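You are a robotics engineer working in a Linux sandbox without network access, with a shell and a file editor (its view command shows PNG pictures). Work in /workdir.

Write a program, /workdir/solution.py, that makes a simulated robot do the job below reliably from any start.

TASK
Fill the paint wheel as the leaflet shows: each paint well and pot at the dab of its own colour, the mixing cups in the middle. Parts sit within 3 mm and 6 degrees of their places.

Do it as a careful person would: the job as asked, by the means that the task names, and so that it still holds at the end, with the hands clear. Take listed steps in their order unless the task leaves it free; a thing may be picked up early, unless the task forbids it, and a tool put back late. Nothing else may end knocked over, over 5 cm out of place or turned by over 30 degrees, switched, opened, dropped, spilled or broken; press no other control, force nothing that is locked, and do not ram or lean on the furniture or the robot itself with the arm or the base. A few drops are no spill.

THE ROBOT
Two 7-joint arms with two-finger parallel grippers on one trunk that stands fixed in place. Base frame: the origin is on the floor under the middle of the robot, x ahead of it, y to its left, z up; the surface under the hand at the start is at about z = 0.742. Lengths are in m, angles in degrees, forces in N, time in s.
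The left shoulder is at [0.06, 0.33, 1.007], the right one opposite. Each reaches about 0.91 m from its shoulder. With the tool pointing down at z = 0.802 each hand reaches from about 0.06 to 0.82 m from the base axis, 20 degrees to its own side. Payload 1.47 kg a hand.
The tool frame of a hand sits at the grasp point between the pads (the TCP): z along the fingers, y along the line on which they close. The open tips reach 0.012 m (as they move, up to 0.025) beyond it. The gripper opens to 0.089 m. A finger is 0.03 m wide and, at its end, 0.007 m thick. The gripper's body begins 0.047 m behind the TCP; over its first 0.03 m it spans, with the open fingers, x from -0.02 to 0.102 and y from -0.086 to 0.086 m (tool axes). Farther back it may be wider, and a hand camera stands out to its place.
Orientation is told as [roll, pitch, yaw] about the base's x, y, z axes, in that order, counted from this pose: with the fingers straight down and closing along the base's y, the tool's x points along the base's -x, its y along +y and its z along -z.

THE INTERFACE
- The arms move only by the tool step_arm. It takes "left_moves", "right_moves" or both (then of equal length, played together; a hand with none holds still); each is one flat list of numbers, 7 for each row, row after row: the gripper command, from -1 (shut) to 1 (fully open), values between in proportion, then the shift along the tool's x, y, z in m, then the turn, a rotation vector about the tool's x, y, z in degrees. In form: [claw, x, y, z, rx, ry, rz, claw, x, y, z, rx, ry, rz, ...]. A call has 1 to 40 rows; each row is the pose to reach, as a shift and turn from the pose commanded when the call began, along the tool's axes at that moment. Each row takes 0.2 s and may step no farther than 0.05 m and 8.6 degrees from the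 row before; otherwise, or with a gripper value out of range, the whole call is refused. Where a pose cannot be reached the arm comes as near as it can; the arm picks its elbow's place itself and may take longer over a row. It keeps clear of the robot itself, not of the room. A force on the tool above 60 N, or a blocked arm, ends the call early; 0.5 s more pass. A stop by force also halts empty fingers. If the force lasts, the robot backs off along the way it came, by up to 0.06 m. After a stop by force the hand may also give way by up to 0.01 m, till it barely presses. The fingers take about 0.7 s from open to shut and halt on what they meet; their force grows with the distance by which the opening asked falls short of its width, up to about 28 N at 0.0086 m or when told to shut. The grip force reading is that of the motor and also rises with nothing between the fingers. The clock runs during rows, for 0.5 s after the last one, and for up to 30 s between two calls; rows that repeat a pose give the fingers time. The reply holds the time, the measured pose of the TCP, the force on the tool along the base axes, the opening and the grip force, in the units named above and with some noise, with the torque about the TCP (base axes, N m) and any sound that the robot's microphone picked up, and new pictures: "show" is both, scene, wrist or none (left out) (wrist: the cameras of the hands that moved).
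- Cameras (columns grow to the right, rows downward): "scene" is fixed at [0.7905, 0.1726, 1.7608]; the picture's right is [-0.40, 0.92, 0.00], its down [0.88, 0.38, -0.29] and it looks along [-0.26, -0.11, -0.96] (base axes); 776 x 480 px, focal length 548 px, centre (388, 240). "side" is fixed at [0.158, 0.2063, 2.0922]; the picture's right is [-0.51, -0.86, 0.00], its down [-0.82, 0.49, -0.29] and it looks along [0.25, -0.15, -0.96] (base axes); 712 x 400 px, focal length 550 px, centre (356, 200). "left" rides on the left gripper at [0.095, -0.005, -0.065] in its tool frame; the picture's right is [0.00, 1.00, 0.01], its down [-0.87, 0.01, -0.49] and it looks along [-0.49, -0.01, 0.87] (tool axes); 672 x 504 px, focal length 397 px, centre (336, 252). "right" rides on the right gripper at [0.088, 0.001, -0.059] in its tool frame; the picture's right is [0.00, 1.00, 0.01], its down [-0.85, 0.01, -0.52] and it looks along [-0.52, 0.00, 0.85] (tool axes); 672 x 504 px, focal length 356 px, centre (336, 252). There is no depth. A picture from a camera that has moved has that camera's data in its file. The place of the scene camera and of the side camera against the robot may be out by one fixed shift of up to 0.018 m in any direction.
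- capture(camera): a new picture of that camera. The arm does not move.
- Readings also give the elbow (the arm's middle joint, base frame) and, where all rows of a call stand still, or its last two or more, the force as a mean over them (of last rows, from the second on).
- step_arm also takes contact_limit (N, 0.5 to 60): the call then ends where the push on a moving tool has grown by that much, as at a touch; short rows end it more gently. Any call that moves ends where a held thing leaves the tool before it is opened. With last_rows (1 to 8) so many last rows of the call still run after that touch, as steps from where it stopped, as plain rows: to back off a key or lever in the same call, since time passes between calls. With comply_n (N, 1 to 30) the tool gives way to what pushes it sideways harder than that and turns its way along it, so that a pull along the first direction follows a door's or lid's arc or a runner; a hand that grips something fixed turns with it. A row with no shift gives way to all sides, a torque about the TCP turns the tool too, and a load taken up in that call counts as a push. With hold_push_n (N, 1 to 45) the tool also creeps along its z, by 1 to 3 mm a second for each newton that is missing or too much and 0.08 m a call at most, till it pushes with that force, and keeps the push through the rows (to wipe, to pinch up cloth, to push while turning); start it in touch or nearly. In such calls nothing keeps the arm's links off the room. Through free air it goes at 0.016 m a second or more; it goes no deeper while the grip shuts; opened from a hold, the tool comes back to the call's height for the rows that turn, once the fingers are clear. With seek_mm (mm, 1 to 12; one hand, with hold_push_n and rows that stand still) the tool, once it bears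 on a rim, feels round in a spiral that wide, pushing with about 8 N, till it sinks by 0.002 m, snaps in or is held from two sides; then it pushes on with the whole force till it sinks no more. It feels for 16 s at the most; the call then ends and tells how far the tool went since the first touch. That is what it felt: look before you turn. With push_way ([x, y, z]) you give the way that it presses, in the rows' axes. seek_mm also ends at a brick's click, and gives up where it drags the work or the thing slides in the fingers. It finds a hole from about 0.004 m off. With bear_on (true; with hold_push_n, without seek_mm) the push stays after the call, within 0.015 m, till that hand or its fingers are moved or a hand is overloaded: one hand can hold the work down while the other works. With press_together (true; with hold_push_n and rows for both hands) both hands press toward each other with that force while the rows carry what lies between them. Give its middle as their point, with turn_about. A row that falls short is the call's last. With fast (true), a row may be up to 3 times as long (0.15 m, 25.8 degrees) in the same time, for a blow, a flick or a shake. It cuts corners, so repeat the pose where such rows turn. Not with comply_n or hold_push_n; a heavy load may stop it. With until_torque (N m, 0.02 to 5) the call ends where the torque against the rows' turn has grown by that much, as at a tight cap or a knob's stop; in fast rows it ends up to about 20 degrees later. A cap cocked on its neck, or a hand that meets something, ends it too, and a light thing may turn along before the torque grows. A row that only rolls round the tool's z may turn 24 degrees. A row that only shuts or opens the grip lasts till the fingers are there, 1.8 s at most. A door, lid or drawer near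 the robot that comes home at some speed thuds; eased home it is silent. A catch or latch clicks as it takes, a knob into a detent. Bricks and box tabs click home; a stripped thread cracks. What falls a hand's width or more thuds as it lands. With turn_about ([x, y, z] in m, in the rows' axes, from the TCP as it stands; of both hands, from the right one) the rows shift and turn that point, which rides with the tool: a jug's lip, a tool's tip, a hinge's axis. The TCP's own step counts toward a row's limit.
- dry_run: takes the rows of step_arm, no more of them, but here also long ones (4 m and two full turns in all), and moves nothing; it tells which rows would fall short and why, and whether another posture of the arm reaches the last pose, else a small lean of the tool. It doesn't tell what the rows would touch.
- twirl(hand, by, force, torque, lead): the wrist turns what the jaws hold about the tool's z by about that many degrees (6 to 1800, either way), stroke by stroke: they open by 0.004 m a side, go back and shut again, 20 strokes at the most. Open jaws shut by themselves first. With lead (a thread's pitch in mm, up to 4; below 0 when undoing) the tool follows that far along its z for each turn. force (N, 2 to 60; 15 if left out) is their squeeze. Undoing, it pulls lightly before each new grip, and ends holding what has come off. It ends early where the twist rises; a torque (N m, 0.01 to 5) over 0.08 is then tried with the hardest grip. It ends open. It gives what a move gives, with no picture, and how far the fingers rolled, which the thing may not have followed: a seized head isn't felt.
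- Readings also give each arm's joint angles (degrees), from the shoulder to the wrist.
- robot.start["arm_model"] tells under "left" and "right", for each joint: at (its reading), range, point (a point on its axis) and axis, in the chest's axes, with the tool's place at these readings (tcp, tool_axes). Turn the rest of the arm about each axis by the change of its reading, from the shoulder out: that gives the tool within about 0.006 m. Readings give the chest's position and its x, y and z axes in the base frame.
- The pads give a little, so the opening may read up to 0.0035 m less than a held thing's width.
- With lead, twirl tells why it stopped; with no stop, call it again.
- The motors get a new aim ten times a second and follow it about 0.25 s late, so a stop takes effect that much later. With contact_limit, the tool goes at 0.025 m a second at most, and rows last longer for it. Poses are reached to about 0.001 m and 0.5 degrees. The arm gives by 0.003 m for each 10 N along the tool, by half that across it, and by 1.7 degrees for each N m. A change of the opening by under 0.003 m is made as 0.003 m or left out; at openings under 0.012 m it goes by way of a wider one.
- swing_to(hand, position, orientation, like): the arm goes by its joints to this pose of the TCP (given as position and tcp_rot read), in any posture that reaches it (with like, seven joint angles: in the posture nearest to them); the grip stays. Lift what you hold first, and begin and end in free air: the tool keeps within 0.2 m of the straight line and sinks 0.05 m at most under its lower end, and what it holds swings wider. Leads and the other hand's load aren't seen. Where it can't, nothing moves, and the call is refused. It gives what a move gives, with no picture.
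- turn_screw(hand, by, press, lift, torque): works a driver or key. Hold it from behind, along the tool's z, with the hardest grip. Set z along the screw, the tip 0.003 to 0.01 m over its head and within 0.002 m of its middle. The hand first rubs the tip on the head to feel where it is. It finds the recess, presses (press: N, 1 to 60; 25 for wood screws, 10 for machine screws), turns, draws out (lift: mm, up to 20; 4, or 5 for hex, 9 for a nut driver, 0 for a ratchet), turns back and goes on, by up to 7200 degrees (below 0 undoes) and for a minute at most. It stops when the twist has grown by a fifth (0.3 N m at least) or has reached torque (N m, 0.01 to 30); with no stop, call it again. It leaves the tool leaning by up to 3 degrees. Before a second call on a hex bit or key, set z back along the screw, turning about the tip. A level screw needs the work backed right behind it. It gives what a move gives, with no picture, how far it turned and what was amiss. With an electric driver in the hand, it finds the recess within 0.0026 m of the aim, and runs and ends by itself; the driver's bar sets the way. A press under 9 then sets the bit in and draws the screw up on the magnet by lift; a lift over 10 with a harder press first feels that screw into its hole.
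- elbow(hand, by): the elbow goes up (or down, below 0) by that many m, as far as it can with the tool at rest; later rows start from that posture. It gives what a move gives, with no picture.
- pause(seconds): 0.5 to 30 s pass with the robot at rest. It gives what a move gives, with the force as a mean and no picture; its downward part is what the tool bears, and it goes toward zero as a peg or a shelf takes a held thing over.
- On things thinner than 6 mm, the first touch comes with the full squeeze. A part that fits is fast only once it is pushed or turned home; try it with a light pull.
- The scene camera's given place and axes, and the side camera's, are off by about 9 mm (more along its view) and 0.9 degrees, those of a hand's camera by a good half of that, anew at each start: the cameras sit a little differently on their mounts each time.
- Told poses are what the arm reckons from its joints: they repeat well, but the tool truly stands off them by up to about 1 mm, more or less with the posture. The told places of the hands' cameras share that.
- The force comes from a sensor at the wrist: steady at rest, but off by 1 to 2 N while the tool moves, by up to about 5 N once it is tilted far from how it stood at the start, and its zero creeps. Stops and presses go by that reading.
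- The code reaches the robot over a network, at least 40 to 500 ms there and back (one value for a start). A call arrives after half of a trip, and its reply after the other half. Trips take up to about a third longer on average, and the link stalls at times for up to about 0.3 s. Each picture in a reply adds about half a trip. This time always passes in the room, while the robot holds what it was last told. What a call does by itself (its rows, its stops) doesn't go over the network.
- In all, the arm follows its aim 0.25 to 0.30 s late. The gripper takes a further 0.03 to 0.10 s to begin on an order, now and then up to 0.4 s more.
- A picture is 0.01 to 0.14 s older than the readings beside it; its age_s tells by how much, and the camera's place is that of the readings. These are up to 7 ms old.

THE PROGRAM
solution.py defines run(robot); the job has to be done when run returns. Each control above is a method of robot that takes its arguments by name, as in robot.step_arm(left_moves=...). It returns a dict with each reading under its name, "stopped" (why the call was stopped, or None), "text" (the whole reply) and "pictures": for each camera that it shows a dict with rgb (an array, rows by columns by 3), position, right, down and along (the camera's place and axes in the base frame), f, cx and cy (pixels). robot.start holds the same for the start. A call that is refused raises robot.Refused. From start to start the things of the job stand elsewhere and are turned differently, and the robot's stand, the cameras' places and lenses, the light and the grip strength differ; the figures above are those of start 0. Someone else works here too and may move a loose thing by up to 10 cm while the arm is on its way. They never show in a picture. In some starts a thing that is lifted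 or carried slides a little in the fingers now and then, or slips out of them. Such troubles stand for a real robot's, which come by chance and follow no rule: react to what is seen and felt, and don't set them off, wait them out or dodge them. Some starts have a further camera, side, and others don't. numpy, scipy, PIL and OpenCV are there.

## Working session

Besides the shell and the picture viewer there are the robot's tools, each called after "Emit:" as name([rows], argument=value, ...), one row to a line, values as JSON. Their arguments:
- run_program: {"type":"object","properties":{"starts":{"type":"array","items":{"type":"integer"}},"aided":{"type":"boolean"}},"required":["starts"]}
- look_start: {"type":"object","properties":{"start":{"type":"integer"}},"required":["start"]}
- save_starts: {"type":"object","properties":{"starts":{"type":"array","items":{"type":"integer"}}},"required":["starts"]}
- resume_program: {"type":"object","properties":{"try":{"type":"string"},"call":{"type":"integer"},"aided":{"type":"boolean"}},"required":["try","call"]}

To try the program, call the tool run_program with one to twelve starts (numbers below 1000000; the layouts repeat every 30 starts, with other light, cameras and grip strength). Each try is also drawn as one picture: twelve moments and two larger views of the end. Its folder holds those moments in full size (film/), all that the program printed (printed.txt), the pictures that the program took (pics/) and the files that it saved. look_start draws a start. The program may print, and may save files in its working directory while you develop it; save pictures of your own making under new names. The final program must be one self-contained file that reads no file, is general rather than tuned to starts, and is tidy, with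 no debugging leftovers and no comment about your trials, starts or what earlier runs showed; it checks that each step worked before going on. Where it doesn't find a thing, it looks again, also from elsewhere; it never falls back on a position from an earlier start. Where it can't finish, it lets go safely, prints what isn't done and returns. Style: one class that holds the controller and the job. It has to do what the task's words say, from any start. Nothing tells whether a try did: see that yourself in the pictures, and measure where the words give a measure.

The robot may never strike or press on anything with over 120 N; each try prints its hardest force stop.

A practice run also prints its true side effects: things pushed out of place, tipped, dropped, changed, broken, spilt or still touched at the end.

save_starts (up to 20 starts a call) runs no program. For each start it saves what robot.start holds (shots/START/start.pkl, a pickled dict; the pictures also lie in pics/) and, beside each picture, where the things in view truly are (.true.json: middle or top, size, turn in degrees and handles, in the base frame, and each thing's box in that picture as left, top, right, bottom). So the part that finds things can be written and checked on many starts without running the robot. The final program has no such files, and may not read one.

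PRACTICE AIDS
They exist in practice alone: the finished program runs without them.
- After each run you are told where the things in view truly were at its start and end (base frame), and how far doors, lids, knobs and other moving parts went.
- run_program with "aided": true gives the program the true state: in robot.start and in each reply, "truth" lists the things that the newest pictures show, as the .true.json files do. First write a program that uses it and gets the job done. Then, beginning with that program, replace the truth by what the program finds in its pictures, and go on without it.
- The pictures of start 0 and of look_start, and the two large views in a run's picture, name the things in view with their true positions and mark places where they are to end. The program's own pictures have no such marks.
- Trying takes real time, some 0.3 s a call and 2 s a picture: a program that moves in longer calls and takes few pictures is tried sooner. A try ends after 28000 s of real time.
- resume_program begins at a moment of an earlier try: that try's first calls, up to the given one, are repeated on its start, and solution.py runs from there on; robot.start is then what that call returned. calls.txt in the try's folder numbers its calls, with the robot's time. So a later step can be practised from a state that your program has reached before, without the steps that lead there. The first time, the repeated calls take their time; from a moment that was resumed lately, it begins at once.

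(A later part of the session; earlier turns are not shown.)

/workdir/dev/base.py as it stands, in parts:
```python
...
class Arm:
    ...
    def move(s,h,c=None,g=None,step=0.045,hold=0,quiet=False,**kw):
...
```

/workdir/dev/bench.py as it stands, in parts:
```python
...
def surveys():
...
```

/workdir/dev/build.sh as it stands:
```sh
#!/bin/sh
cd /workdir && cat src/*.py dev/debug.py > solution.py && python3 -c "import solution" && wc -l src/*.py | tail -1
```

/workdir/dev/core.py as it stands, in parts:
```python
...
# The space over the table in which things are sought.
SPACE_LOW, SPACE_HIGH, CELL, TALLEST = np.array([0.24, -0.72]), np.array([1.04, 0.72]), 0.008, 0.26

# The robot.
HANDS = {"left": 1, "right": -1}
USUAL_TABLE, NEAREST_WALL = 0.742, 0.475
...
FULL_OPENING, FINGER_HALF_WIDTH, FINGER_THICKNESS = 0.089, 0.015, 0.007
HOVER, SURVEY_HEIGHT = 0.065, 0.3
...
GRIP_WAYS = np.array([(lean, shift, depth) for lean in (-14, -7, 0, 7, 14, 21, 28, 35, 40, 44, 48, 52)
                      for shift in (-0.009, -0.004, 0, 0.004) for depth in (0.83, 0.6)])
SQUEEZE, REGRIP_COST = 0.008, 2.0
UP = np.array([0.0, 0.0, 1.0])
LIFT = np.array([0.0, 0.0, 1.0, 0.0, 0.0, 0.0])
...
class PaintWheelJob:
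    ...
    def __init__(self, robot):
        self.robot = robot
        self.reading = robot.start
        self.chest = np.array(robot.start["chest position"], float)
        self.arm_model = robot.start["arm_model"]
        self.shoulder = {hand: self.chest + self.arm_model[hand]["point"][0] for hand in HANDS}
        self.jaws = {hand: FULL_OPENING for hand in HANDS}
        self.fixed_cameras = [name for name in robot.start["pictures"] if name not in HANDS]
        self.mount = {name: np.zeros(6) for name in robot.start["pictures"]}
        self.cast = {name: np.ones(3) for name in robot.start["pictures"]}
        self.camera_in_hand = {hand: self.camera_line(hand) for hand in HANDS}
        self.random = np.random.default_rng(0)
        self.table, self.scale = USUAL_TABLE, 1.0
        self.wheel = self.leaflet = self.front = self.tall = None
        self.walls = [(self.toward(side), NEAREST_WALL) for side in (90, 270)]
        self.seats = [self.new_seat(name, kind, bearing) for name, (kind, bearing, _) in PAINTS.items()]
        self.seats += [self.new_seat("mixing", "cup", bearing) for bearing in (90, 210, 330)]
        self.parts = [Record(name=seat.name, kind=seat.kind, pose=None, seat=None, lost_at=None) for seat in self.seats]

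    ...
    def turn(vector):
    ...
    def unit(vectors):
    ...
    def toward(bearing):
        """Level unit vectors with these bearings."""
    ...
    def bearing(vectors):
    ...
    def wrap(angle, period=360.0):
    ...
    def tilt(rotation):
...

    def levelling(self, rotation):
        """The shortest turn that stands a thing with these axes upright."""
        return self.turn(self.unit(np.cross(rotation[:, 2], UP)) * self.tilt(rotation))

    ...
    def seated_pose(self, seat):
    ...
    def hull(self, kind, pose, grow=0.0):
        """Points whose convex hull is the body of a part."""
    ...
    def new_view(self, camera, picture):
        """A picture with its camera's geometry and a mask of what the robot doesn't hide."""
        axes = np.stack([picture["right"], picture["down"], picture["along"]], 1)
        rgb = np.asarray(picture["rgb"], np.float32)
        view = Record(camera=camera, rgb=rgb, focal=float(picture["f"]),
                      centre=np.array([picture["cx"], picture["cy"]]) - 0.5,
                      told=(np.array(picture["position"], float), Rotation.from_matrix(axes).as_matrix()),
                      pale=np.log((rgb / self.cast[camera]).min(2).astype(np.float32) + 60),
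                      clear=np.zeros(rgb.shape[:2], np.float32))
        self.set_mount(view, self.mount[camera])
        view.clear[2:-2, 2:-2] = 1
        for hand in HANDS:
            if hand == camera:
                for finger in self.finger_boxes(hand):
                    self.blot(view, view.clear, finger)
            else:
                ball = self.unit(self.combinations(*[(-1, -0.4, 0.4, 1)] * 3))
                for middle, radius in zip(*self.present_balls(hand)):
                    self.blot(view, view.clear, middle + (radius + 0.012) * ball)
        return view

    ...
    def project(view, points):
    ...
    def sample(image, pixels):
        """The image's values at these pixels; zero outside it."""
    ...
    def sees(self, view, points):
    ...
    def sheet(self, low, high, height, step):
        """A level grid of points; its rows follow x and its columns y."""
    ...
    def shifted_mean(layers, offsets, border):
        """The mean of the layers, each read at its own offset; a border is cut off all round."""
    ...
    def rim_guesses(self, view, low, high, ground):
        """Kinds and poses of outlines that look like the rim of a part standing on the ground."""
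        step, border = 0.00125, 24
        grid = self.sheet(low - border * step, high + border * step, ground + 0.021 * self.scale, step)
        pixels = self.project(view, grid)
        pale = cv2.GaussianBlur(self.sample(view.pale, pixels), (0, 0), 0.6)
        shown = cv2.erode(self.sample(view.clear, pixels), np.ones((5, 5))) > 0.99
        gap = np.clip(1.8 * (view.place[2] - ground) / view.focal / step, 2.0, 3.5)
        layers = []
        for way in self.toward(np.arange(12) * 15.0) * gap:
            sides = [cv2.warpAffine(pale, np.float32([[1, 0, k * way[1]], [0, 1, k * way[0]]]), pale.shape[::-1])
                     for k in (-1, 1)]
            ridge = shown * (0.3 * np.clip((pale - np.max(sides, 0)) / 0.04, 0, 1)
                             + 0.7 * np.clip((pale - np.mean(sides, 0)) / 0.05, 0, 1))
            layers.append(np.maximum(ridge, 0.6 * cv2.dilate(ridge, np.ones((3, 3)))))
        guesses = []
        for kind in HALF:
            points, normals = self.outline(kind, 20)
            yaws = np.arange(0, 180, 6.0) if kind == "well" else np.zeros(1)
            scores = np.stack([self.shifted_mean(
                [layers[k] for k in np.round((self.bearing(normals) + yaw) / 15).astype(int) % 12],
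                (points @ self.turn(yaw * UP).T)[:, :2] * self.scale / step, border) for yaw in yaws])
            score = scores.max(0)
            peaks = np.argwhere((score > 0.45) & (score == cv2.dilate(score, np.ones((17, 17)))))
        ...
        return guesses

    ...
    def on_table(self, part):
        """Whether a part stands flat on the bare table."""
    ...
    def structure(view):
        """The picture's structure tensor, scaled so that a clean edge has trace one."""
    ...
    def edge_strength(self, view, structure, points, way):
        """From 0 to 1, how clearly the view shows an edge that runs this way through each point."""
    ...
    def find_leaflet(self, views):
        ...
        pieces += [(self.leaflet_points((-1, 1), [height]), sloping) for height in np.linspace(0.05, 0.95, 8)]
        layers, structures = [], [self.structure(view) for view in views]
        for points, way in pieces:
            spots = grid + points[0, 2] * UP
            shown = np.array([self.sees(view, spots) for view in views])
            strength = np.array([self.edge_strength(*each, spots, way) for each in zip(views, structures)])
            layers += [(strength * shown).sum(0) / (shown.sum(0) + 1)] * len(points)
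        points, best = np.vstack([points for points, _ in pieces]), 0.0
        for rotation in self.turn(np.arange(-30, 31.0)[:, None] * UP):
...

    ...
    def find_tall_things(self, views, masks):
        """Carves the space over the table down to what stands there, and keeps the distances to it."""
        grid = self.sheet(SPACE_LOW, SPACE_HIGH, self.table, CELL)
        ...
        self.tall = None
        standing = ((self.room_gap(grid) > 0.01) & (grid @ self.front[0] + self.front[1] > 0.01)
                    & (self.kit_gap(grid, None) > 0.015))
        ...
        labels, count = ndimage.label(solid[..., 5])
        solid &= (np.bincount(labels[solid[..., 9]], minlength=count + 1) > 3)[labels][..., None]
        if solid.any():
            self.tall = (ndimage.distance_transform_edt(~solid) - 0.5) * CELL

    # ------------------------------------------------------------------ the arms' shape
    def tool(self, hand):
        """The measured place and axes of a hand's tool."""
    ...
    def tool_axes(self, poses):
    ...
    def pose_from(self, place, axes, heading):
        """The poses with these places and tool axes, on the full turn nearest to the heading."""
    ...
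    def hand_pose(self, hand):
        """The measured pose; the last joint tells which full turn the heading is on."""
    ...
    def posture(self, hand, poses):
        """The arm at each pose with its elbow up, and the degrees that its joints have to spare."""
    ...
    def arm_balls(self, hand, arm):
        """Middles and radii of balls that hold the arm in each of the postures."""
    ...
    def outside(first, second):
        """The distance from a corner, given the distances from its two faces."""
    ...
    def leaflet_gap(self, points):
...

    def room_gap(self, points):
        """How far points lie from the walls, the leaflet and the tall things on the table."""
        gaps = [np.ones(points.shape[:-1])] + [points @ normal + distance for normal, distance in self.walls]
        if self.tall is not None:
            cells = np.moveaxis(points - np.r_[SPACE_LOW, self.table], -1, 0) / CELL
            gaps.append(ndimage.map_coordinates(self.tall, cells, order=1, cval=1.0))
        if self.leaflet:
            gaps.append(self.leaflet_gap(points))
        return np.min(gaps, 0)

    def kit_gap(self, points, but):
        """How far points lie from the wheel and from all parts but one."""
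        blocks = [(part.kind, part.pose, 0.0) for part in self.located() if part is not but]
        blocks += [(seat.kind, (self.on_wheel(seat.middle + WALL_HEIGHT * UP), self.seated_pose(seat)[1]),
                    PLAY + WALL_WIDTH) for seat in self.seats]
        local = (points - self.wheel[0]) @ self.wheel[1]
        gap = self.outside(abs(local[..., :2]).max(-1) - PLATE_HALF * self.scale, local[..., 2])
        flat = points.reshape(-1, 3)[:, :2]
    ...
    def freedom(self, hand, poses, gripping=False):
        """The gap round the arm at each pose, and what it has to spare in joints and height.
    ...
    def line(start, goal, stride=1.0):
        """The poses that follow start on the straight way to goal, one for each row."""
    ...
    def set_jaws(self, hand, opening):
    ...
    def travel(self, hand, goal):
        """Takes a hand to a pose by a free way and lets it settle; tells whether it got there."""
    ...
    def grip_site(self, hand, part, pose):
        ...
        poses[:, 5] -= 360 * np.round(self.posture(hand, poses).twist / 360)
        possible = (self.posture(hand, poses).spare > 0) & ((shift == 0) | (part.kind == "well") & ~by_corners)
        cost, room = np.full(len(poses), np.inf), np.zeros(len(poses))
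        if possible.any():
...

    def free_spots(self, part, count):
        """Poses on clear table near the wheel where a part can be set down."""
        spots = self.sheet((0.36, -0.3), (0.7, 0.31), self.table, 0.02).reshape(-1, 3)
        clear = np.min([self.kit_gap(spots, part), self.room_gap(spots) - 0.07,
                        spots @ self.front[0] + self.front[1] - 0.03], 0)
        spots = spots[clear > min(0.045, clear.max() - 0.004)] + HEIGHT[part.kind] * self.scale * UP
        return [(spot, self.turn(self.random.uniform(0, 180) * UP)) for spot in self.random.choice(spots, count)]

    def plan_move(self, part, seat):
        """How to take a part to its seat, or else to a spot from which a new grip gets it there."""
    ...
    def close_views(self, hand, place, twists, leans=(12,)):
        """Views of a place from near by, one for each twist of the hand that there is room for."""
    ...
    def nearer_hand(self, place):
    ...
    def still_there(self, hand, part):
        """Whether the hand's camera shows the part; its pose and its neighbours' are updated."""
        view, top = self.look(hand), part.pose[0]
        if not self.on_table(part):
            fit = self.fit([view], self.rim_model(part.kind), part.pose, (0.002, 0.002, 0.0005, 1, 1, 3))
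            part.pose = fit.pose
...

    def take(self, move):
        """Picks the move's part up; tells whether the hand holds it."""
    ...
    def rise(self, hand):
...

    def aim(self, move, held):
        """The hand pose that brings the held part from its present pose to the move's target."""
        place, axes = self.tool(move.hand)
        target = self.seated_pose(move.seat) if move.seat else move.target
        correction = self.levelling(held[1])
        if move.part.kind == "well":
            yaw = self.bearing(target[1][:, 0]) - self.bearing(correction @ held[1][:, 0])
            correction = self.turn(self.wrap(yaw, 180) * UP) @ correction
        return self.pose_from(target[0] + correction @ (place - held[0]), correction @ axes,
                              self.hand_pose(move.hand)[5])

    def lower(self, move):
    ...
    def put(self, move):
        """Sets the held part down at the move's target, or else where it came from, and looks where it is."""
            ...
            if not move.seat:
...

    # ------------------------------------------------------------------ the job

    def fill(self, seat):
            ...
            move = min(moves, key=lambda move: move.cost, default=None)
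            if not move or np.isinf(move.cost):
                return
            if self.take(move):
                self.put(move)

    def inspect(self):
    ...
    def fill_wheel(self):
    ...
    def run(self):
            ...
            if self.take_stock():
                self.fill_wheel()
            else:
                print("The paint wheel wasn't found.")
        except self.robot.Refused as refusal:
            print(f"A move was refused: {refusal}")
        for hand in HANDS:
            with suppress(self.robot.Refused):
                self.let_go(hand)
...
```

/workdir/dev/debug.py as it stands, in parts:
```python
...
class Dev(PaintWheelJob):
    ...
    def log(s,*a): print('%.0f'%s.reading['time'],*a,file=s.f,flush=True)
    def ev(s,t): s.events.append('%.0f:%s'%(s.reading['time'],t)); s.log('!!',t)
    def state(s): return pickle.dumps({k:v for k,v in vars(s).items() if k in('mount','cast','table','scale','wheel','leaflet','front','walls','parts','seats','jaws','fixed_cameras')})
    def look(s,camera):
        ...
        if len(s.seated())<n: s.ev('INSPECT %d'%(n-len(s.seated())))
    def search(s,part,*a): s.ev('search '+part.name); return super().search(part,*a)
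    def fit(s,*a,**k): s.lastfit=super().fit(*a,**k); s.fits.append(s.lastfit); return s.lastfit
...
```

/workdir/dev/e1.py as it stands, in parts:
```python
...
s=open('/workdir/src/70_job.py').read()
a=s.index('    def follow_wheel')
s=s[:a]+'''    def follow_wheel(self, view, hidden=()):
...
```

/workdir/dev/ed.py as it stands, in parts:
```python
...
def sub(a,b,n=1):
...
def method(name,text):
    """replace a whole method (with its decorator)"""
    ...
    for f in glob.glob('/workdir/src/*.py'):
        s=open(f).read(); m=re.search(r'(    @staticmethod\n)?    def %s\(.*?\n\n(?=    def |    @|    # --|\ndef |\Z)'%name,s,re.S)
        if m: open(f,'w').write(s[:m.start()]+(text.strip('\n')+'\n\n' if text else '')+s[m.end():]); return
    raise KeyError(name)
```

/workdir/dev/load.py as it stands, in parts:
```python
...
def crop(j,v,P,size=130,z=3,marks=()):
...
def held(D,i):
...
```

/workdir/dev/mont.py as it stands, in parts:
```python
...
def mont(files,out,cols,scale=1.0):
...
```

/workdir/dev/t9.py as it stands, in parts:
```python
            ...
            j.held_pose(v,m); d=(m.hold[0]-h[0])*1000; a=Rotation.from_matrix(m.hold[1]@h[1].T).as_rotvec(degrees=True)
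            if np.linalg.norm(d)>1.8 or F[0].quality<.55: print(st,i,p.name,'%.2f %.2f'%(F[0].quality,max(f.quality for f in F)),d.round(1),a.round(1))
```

View /workdir/view/a.png

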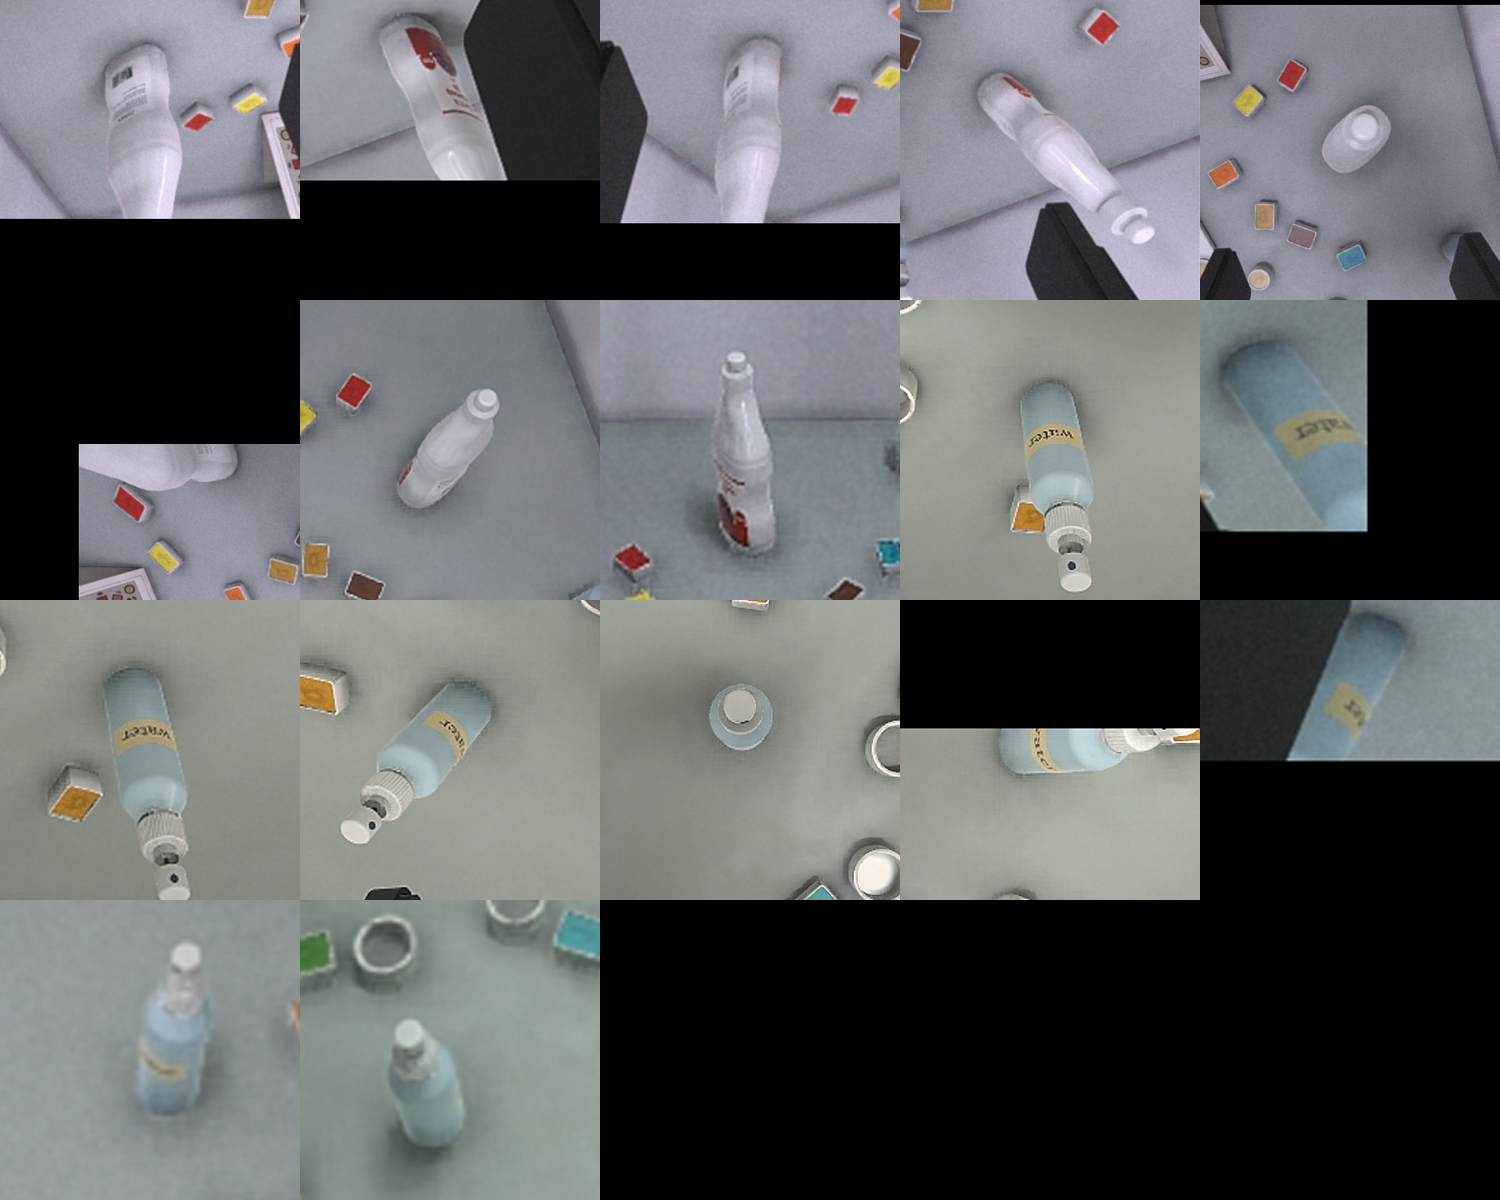

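```bash
cd /workdir/dev && cat > t17.py <<'E'
from bench import *
for st,j,V in surveys():
    if st not in (2,8): continue
    P={2:(.80,-.29),8:(.79,.275)}[st]
    S=[j.structure(v) for v in V]
    t=time.time()
    step=.002; border=10
    heights=np.arange(0.08,0.27,step)
    grid=j.sheet(np.array(P)-.05,np.array(P)+.05,j.table,step)+heights[:,None,None,None]*UP
    shown=[j.sees(v,grid) for v in V]
    ways=j.toward(np.arange(0,360,22.5))
    L=[np.float32(sum(s*j.edge_strength(v,st_,grid,np.cross(UP,w)) for v,st_,s in zip(V,S,shown))/(sum(shown)+1)) for w in ways[:8]]*2
    out=[]
    for r in np.arange(.006,.02,.001):
        sc=j.shifted_mean(L,np.roll(ways*r,1,1)/step,border); k=np.unravel_index(sc.argmax(),sc.shape)
        print(st,'%.3f %.2f'%(r,sc.max()),grid[tuple(np.array(k)+border)]-j.table*UP)
    print(time.time()-t)
E
python3 t17.py
```

```text
2 0.006 0.23 [ 0.808 -0.296  0.224]
2 0.007 0.25 [ 0.81  -0.296  0.224]
2 0.008 0.34 [ 0.81  -0.296  0.224]
2 0.009 0.34 [ 0.81  -0.296  0.224]
2 0.010 0.27 [ 0.814 -0.3    0.19 ]
2 0.011 0.27 [ 0.808 -0.298  0.224]
2 0.012 0.28 [ 0.81  -0.3    0.222]
2 0.013 0.29 [ 0.81  -0.3    0.222]
2 0.014 0.31 [ 0.81  -0.296  0.21 ]
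2 0.015 0.32 [ 0.812 -0.3    0.206]
2 0.016 0.34 [ 0.812 -0.3    0.208]
2 0.017 0.35 [ 0.812 -0.298  0.208]
2 0.018 0.35 [ 0.812 -0.298  0.208]
2 0.019 0.29 [ 0.81  -0.298  0.21 ]
2.035729169845581
8 0.006 0.29 [0.812 0.279 0.146]
8 0.007 0.30 [0.812 0.279 0.146]
8 0.008 0.33 [0.812 0.279 0.144]
8 0.009 0.33 [0.812 0.279 0.144]
8 0.010 0.34 [0.81  0.281 0.146]
8 0.011 0.33 [0.81  0.279 0.146]
8 0.012 0.32 [0.81  0.279 0.146]
8 0.013 0.29 [0.81  0.279 0.146]
8 0.014 0.28 [0.812 0.281 0.118]
8 0.015 0.27 [0.812 0.281 0.118]
8 0.016 0.26 [0.812 0.281 0.118]
8 0.017 0.25 [0.81  0.279 0.12 ]
8 0.018 0.23 [0.81  0.279 0.12 ]
8 0.019 0.20 [0.81  0.281 0.106]
2.1720290184020996
```

```bash
cd /workdir/dev && nproc && cat > t18.py <<'E'
from bench import *
from multiprocessing import Pool
ALL=list(surveys())
def one(n):
    cv2.setNumThreads(1)
    st,j,V=ALL[n]; res=[]
    if j.tall is None: return res
    S=[j.structure(v) for v in V]
    lab,cnt=ndimage.label(j.tall[...,12]<0)
    for k in range(1,cnt+1):
        c=np.argwhere(lab==k)
        if len(c)<4: continue
        P=c.mean(0)*CELL+SPACE_LOW
        step=.003; border=15
        heights=np.arange(0.05,0.3,step)
        grid=j.sheet(np.array(P)-.085,np.array(P)+.085,j.table,step)+heights[:,None,None,None]*UP
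        shown=[j.sees(v,grid) for v in V]
        ways=j.toward(np.arange(0,360,22.5))
        L=[np.float32(sum(s*j.edge_strength(v,st_,grid,np.cross(UP,w)) for v,st_,s in zip(V,S,shown) if s.any())/(sum(shown)+1)) for w in ways[:8]]*2
        out=[]
        for r in (.009,.017,.021,.03,.034,.038,.042):
            sc=j.shifted_mean(L,np.roll(ways*r,1,1)/step,border); k=np.unravel_index(sc.argmax(),sc.shape)
            out.append((sc.max(),r,grid[tuple(np.array(k)+border)]))
        b=max(out,key=lambda o:o[0]); Q=np.r_[P,j.table+.12]
        v=min([v for v in V if j.sees(v,Q)] or V[-1:],key=lambda v:np.linalg.norm((v.place-Q)[:2])+(v.camera not in HANDS)+2*(not j.sees(v,b[2])))
        size=v.focal/np.linalg.norm(Q-v.place)*.3
        im=cv2.resize(crop(j,v,Q,size,160/size,[(b[2]+ways*b[1],(0,0,255))]),(160,160)); cv2.putText(im,'%d r%.0f h%.0f %.2f'%(st,b[1]*1000,(b[2][2]-j.table)*1000,b[0]),(2,14),0,.45,(0,255,255),1)
        cv2.putText(im,'%.2f %.2f'%tuple(P),(2,154),0,.45,(0,255,255),1)
        res.append(im)
    return res
with Pool() as p: R=sum(p.map(one,range(len(ALL))),[])
print(len(ALL),len(R)); mont(R,'/workdir/view/a.png',10)
E
timeout 550 python3 t18.py
```

```text
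2
21 39
```

View /workdir/view/a.png

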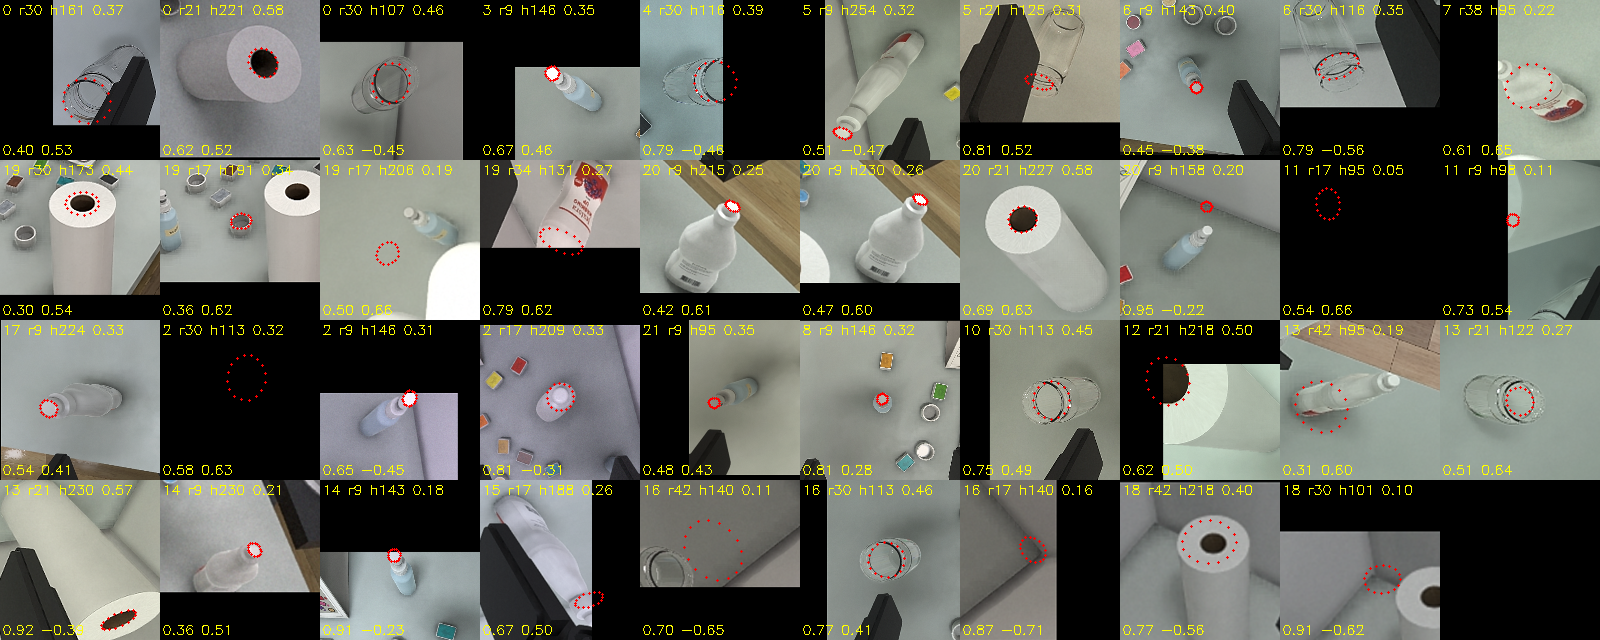

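```bash
cd /workdir && rm -rf src_v2 && cp -r src src_v2 && cd dev && python3 - <<'E'
from ed import *
# --- righting
sub('''                      for shift in (-0.009, -0.004, 0, 0.004) for depth in (0.83, 0.6)])
SQUEEZE, REGRIP_COST = 0.008, 2.0''','''                      for shift in (-0.009, -0.004, 0, 0.004) for depth in (0.83, 0.6)]
                     + [(lean, 0.006, 1.1) for lean in (64, 72, 80, 86)] + [(-40, 0, 1.1)])
SQUEEZE, REGRIP_COST, MOST_RIGHTING = 0.008, 2.0, 56''')
method('levelling','''    def levelling(self, rotation, most=180):
        """The shortest turn that stands a thing with these axes upright, or so many degrees of it."""
        return self.turn(self.unit(np.cross(rotation[:, 2], UP)) * min(self.tilt(rotation), most))
''')
sub('''        possible = (self.posture(hand, poses).spare > 0) & ((shift == 0) | (part.kind == "well") & ~by_corners)
''','''        covered = (shift == 0) | (lean > 60) | (part.kind == "well") & ~by_corners
        possible = covered & (self.posture(hand, poses).spare > 0)
''')
method('free_spots','''    def free_spots(self, part, count):
        """Poses on clear table where a part can be set down; a lying one so that it tips upright."""
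        spots = self.sheet((0.36, -0.3), (0.7, 0.31), self.table, 0.02).reshape(-1, 3)
        clear = np.min([self.kit_gap(spots, part), self.room_gap(spots) - 0.07, self.edge_gap(spots) - 0.03], 0)
        rotation = self.levelling(part.pose[1], MOST_RIGHTING) @ part.pose[1]
        height = -self.hull(part.kind, (0, rotation))[:, 2].min()
        spots = self.random.choice(spots[clear > min(0.045, clear.max() - 0.004)], count)
        return [(spot + height * UP, self.turn(self.random.uniform(0, 360) * UP) @ rotation) for spot in spots]
''')
method('aim','''    def aim(self, move, held):
        """The hand pose that brings the held part from its present pose to the move's target."""
        place, axes = self.tool(move.hand)
        target, correction = move.target, self.tool_axes(move.leave) @ axes.T
        if move.seat:
            target, correction = self.seated_pose(move.seat), self.levelling(held[1])
            yaw = self.bearing(target[1][:, 0]) - self.bearing(correction @ held[1][:, 0])
            correction = self.turn(self.wrap(yaw, 180) * (move.part.kind == "well") * UP) @ correction
        return self.pose_from(target[0] + correction @ (place - held[0]), correction @ axes,
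                              self.hand_pose(move.hand)[5])
''')
sub('''        if not self.on_table(part):
            fit = self.fit([view], self.rim''','''        if self.unit(view.place - top) @ part.pose[1][:, 2] < 0.25:
            return True
        if not self.on_table(part):
            fit = self.fit([view], self.rim''')
sub('''"""Whether the hand's camera shows the part; its pose and its neighbours' are updated."""''','''"""Whether the hand's camera shows the part, if it faces its top; poses in view are updated."""''')
# --- edges
method('structure','''    @staticmethod
    def structure(rgb):
        """A picture's structure tensor, scaled so that a clean edge has trace one."""
        logs = cv2.GaussianBlur(np.log(rgb + 30), (0, 0), 1.2)
        across, down = cv2.Sobel(logs, -1, 1, 0), cv2.Sobel(logs, -1, 0, 1)
        tensor = cv2.GaussianBlur(np.stack([across ** 2, across * down, down ** 2], 2).sum(3), (0, 0), 1.8)
        trace = tensor[..., :1] + tensor[..., 2:]
        return tensor / (trace + 5 * np.percentile(trace, 30) + 1e-4)
''')
method('edge_strength','''    def edge_strength(self, views, points, way):
        """From 0 to 1, how clearly the views show an edge that runs this way through each point."""
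        total, count = 0, 1
        for view in views:
            pixels, shown = self.project(view, points), self.sees(view, points)
            x, y = np.moveaxis(self.unit(self.project(view, points + 0.002 * way) - pixels), -1, 0)
            xx, xy, yy = np.moveaxis(self.sample(view.structure, pixels), -1, 0)
            total = total + shown * np.maximum(xx + yy - 4 * (xx * x * x + 2 * xy * x * y + yy * y * y), 0)
            count = count + shown
        return total / count
''')
sub('''                      clear=np.zeros(rgb.shape[:2], np.float32))''','''                      structure=self.structure(rgb), clear=np.zeros(rgb.shape[:2], np.float32))''')
sub('''        layers, structures = [], [self.structure(view) for view in views]
        for points, way in pieces:
            spots = grid + points[0, 2] * UP
            shown = np.array([self.sees(view, spots) for view in views])
            strength = np.array([self.edge_strength(*each, spots, way) for each in zip(views, structures)])
            layers += [(strength * shown).sum(0) / (shown.sum(0) + 1)] * len(points)
''','''        layers = []
        for points, way in pieces:
            layers += [self.edge_strength(views, grid + points[0, 2] * UP, way)] * len(points)
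''')
# --- tall field always an array
sub('''        self.wheel = self.leaflet = self.front = self.tall = None
''','''        self.wheel = self.leaflet = self.front = None
        self.tall, self.set_aside = np.ones((1, 1, 1)), []
''')
sub('''        self.tall = None
        standing = ((self.room_gap(grid) > 0.01) & (grid @ self.front[0] + self.front[1] > 0.01)
                    & (self.kit_gap(grid, None) > 0.015))
''','''        standing = (self.room_gap(grid) > 0.01) & (self.edge_gap(grid) > 0.01) & (self.kit_gap(grid, None) > 0.015)
''')
sub('''        solid &= (np.bincount(labels[solid[..., 9]], minlength=count + 1) > 3)[labels][..., None]
        if solid.any():
            self.tall = (ndimage.distance_transform_edt(~solid) - 0.5) * CELL
''','''        self.set_tall(solid & (np.bincount(labels[solid[..., 9]], minlength=count + 1) > 3)[labels][..., None])

    def set_tall(self, solid):
        """Keeps the distance from each cell over the table to the solid ones."""
        self.tall = (ndimage.distance_transform_edt(~solid) - 0.5) * CELL if solid.any() else np.ones(solid.shape)
''')
sub('''down to what stands there, and keeps the distances to it."""''','''down to what stands there."""''')
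method('room_gap','''    def room_gap(self, points):
        """How far points lie from the walls, the leaflet and the tall things on the table."""
        cells = np.moveaxis(points - np.r_[SPACE_LOW, self.table], -1, 0) / CELL
        gaps = [ndimage.map_coordinates(self.tall, cells, order=1, cval=1.0)]
        gaps += [points @ normal + distance for normal, distance in self.walls]
        if self.leaflet:
            gaps.append(self.leaflet_gap(points))
        return np.min(gaps, 0)

    def edge_gap(self, points):
        """How far points lie behind the table's front edge."""
        return points @ self.front[0] + self.front[1]

    def bottle_gap(self, points, cap):
        """How far points lie from a bottle whose cap is at this place."""
        return self.outside(np.linalg.norm((points - cap)[..., :2], axis=-1) - BOTTLE_RADIUS, (points - cap)[..., 2])
''')
sub('''np.array([1.04, 0.72]), 0.008, 0.26
''','''np.array([1.04, 0.72]), 0.008, 0.26
# Bottles and jars that may stand in the way: the radii of their caps or mouths, and of their bodies at most.
CAP_RADII, BOTTLE_RADIUS = (0.009, 0.03), 0.04
''')
sub('''    # ------------------------------------------------------------------ the job
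''','''    # ------------------------------------------------------------------ bottles in the way

    def find_cap(self, place):
        """The middle of the cap or mouth of the bottle that stands near a place, or None."""
        place, step, border = np.r_[place[:2], self.table + 0.17], 0.0025, 13
        views = list(self.close_views(self.nearer_hand(place), place, (0, 70, 130, -70, -130), (24, 12, 12, 12, 12)))
        if len(views) < 2:
            return None
        grid = self.sheet(place[:2] - 0.125, place[:2] + 0.125, self.table, step)
        grid = grid + np.arange(0.06, 0.3, step)[:, None, None, None] * UP
        spokes, caps = self.toward(np.arange(0, 360, 22.5)), grid[(slice(border, -border),) * 3]
        layers = [self.edge_strength(views, grid, np.cross(UP, spoke)) for spoke in spokes[:8]] * 2
        score = np.max([self.shifted_mean(layers, np.roll(radius * spokes, 1, 1) / step, border)
                        for radius in CAP_RADII], 0)
        score *= self.room_gap(caps - 0.05 * UP) < 0.012
        best = np.unravel_index((score + caps[..., 2]).argmax(), score.shape)
        return caps[best] if score[best] > 0.2 else None

    def mark_bottle(self, cap, present):
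        """Enters a bottle among the tall things, or takes it out."""
        cells = np.moveaxis(np.indices(self.tall.shape), 0, -1) * CELL + np.r_[SPACE_LOW, self.table]
        if present:
            self.tall = np.minimum(self.tall, self.bottle_gap(cells, cap))
        else:
            self.set_tall((self.tall < 0) & (self.bottle_gap(cells, cap + UP) > 0.05))

    def bottle_route(self, hand, cap, goals):
        """Hand poses that take a bottle straight to the first of the goals with a clear way, or None."""
        outward = self.unit((cap - self.shoulder[hand]) * (1, 1, 0))
        for goal in goals:
            caps = np.linspace(cap, np.r_[goal[:2], cap[2]], 16)
            track = caps[3:] + (self.table - cap[2]) * UP
            if np.min([self.kit_gap(track, None), self.leaflet_gap(track), self.edge_gap(track),
                       self.room_gap(track + 0.1 * UP)]) < BOTTLE_RADIUS + 0.004:
                continue
            for lean in range(0, 45, 4):
                poses = np.array([np.r_[each - 0.013 * UP, lean * outward[:2], self.bearing(outward)] for each in caps])
                room = self.freedom(hand, np.vstack([poses, poses + HOVER * LIFT]))
                if room.gap.min() > 0.005 and room.spare.min() > 8:
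                    return poses
        return None

    def shift_bottle(self, cap, goals):
        """Carries a bottle by its cap, just clear of the table, toward one of the goals; returns where it ends."""
        hand, tall = self.nearer_hand(cap), self.tall
        self.mark_bottle(cap, False)
        poses, self.tall = self.bottle_route(hand, cap, goals), tall
        if poses is None or not self.travel(hand, poses[0] + HOVER * LIFT):
            return cap
        if self.step(hand, self.line(self.hand_pose(hand), poses[0], 0.1), contact_limit=4):
            self.set_jaws(hand, 0)
            if self.reading[hand + "_opening"] > 0.006:
                if self.step(hand, poses[np.r_[0, :len(poses), -1]] + 0.007 * LIFT):
                    self.step(hand, self.line(self.hand_pose(hand), poses[-1], 0.03), contact_limit=6)
                self.mark_bottle(cap, False)
                cap = np.r_[self.tool(hand)[0][:2], cap[2]]
                self.mark_bottle(cap, True)
            self.set_jaws(hand, FULL_OPENING)
        self.rise(hand)
        return cap

    def make_way(self, part, seat):
        """Sets aside a bottle that keeps the hands from a part or from its seat; tells whether it did."""
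        tall, self.tall = self.tall, np.ones_like(self.tall)
        move, self.tall = self.plan_move(part, seat), tall
        if np.isinf(move.cost):
            return False
        middles, radii = self.arm_balls(move.hand, self.posture(move.hand, np.array([move.take, move.leave])))
        home = self.find_cap(middles.reshape(-1, 3)[(self.room_gap(middles) - radii).argmin()])
        if home is None:
            return False
        goals = home + self.sheet((-0.18, -0.18), (0.19, 0.19), 0, 0.02).reshape(-1, 3)
        gaps = (self.bottle_gap(middles, goals[:, None, None]) - radii).min((1, 2))
        order = np.argsort(0.2 * np.linalg.norm(goals - home, axis=1) - np.minimum(gaps, 0.035))
        cap = self.shift_bottle(home, goals[order][gaps[order] > 0.005])
        if cap is not home:
            self.set_aside.append(Record(home=home, cap=cap))
        return cap is not home

    def put_back(self, bottle):
        """Returns a bottle to where it stood; tells whether it is there."""
        for _ in range(3):
            cap = self.find_cap(bottle.cap)
            bottle.cap = self.shift_bottle(bottle.cap if cap is None else cap, [bottle.home])
            if np.linalg.norm((bottle.cap - bottle.home)[:2]) < 0.01:
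                return True
        return False

    # ------------------------------------------------------------------ the job
''')
sub('''            if not move or np.isinf(move.cost):
                return
            if self.take(move):
                self.put(move)
''','''            if not move or np.isinf(move.cost) and not self.make_way(move.part, seat):
                return
            if np.isfinite(move.cost) and self.take(move):
                self.put(move)
''')
sub('''                self.fill_wheel()
            else:
                print("The paint wheel wasn't found.")
''','''                self.fill_wheel()
            else:
                print("The paint wheel wasn't found.")
            for bottle in reversed(self.set_aside):
                if not self.put_back(bottle):
                    print("A bottle that was in the way isn't back in its place.")
''')
sub('''    def search(s,part''','''    def find_cap(s,place):
        t=time.process_time(); r=super().find_cap(place); s.ev('cap %s'%(None if r is None else (r-s.table*UP))); s.log(place,'%.1fs'%(time.process_time()-t)); return r
    def shift_bottle(s,cap,goals):
        r=super().shift_bottle(cap,goals); s.ev('shifted %s'%(r-cap)[:2]); return r
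    def search(s,part''')
sub("'parts','seats','jaws'","'parts','seats','set_aside','jaws'")
E
./build.sh; grep -n "SLIP\|found\|look 7[0-9]\|look 6[0-9]" ../runs/015_start26/log.txt; grep -n " 48[2-6]\.. s" ../runs/015_start26/calls.txt
```

```text
 1558 total
166:396   look 60 right
171:403   look 61 right
175:410   look 62 left
178:415   look 63 left
181:419 !! SLIP
185:421   look 64 left
187:427   look 65 left
189:438   look 66 left
192:438 !! notfound
193:449   look 67 left
195:454   look 68 left
198:454 !! notfound
199:469   look 69 left
201:484   look 70 left
204:484 !! found z15 t91
208:495   look 71 left
211:500   look 72 left
213:510   look 73 left
218:517   look 74 left
222:526   look 75 right
225:531   look 76 right
227:538   look 77 right
235:563   look 78 right
239:567   look 79 right
296:296 483.4 s step_arm
297:297 484.5 s swing_to
298:298 484.6 s capture
```

Emit:
run_program(starts=[2,8], aided=true)

```text
start 2: the program ran to its end; ended at 791 s after 501 calls; force stops 0; side effects: none; picture: runs/017_start2/film.png
truly, at the start (base frame, m): paint wheel base middle [0.687, 0.067, 0.749], turned -65.0 degrees; lemon yellow paint well middle [0.885, -0.151, 0.748], turned 135.0 degrees; ochre paint well middle [0.716, -0.162, 0.748], turned -6.0 degrees; orange paint well middle [0.782, -0.108, 0.748], turned 116.0 degrees; scarlet paint well middle [0.917, -0.217, 0.748], turned -35.0 degrees; rose paint well middle [0.381, 0.088, 0.748], turned -111.0 degrees; violet paint well middle [0.489, -0.118, 0.748], turned 11.0 degrees; ultramarine paint well middle [0.513, 0.18, 0.748], turned -98.0 degrees; turquoise paint well middle [0.646, -0.286, 0.748], turned 111.0 degrees; sap green paint well middle [0.529, 0.272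, 0.748], turned 176.0 degrees; umber paint well middle [0.683, -0.214, 0.748], turned 65.0 degrees; pale grey paint well middle [0.416, 0.134, 0.748], turned 176.0 degrees; lamp black paint well middle [0.724, 0.286, 0.748], turned -107.0 degrees; sky blue gouache pot middle [0.607, 0.373, 0.75], turned -26.0 degrees; mint green gouache pot middle [0.654, 0.302, 0.75], turned -44.0 degrees; crimson gouache pot middle [0.783, 0.292, 0.75], turned -101.0 degrees
truly, at the end (base frame, m): paint wheel base middle [0.684, 0.067, 0.749], turned -64.0 degrees; lemon yellow paint well middle [0.76, 0.103, 0.759], turned -154.0 degrees; ochre paint well middle [0.768, 0.06, 0.759], turned -4.0 degrees; orange paint well middle [0.753, 0.019, 0.759], turned 146.0 degrees; scarlet paint well middle [0.721, -0.009, 0.759], turned -64.0 degrees; rose paint well middle [0.678, -0.017, 0.759], turned -94.0 degrees; violet paint well middle [0.637, -0.003, 0.759], turned 56.0 degrees; ultramarine paint well middle [0.609, 0.03, 0.759], turned -154.0 degrees; turquoise paint well middle [0.601, 0.073, 0.759], turned 176.0 degrees; sap green paint well middle [0.615, 0.114, 0.759], turned -34.0 degrees; umber paint well middle [0.648, 0.142, 0.759], turned 116.0 degrees; pale grey paint well middle [0.691, 0.15, 0.759], turned -94.0 degrees; lamp black paint well middle [0.732, 0.135, 0.759], turned -124.0 degrees; sky blue gouache pot middle [0.815, 0.021, 0.761], turned 0.0 degrees; mint green gouache pot middle [0.73, 0.197, 0.761], turned -49.0 degrees; crimson gouache pot middle [0.554, 0.112, 0.761], turned -135.0 degrees
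The paint wheel is filled.
124:noplan scarlet; 156:cap [ 0.812 -0.297  0.223]; 183:shifted [ 0.04 -0.08]; 222:notake orange; 222:search orange; 239:found z17 t1; 276:stage ochre; 329:stage lemon yellow; 533:seek-4; 612:seek-3; 763:cap [ 0.852 -0.379  0.225]; 787:shifted [-0.04   0.082] cpu 49

start 8: the program ran to its end; ended at 849 s after 508 calls; force stops 0; side effects: none; picture: runs/017_start8/film.png
truly, at the start (base frame, m): paint wheel base middle [0.718, -0.041, 0.742], turned -100.0 degrees; lemon yellow paint well middle [0.789, -0.273, 0.742], turned -97.0 degrees; ochre paint well middle [0.923, 0.261, 0.742], turned -14.0 degrees; orange paint well middle [0.682, -0.251, 0.742], turned 45.0 degrees; scarlet paint well middle [0.52, -0.507, 0.742], turned 4.0 degrees; rose paint well middle [0.467, 0.216, 0.742], turned -139.0 degrees; violet paint well middle [0.508, -0.37, 0.742], turned -27.0 degrees; ultramarine paint well middle [0.734, -0.349, 0.742], turned 71.0 degrees; turquoise paint well middle [0.662, 0.236, 0.742], turned 126.0 degrees; sap green paint well middle [0.833, 0.136, 0.742], turned 161.0 degrees; umber paint well middle [0.555, 0.093, 0.742], turned -81.0 degrees; pale grey paint well middle [0.524, -0.211, 0.742], turned 100.0 degrees; lamp black paint well middle [0.561, 0.34, 0.742], turned -157.0 degrees; sky blue gouache pot middle [0.543, -0.262, 0.743], turned -144.0 degrees; mint green gouache pot middle [0.733, -0.218, 0.743], turned 129.0 degrees; crimson gouache pot middle [0.396, -0.184, 0.743], turned -49.0 degrees
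truly, at the end (base frame, m): paint wheel base middle [0.717, -0.042, 0.742], turned -100.0 degrees; lemon yellow paint well middle [0.802, -0.057, 0.753], turned 170.0 degrees; ochre paint well middle [0.783, -0.098, 0.753], turned -40.0 degrees; orange paint well middle [0.747, -0.123, 0.753], turned 110.0 degrees; scarlet paint well middle [0.702, -0.127, 0.753], turned -100.0 degrees; rose paint well middle [0.662, -0.108, 0.753], turned 49.0 degrees; violet paint well middle [0.636, -0.071, 0.753], turned 19.0 degrees; ultramarine paint well middle [0.632, -0.026, 0.753], turned 170.0 degrees; turquoise paint well middle [0.652, 0.014, 0.753], turned 139.0 degrees; sap green paint well middle [0.688, 0.039, 0.753], turned 109.0 degrees; umber paint well middle [0.733, 0.043, 0.753], turned -101.0 degrees; pale grey paint well middle [0.773, 0.023, 0.753], turned -130.0 degrees; lamp black paint well middle [0.799, -0.013, 0.753], turned -160.0 degrees; sky blue gouache pot middle [0.798, -0.16, 0.755], turned 176.0 degrees; mint green gouache pot middle [0.835, 0.039, 0.755], turned 104.0 degrees; crimson gouache pot middle [0.637, 0.076, 0.755], turned -44.0 degrees
The paint wheel is filled.
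178:noplan ochre; 206:cap [0.812 0.279 0.145]; 232:shifted [0.   0.14]; 274:stage lemon yellow; 465:notake pale grey; 465:search pale grey; 483:found z18 t1; 628:nowheel; 669:seek-3; 672:NOTSEATED; 672:search sky blue; 691:found z32 t1; 755:stage mixing; 819:cap [0.81  0.417 0.145]; 845:shifted [ 0.002 -0.137] cpu 55
```

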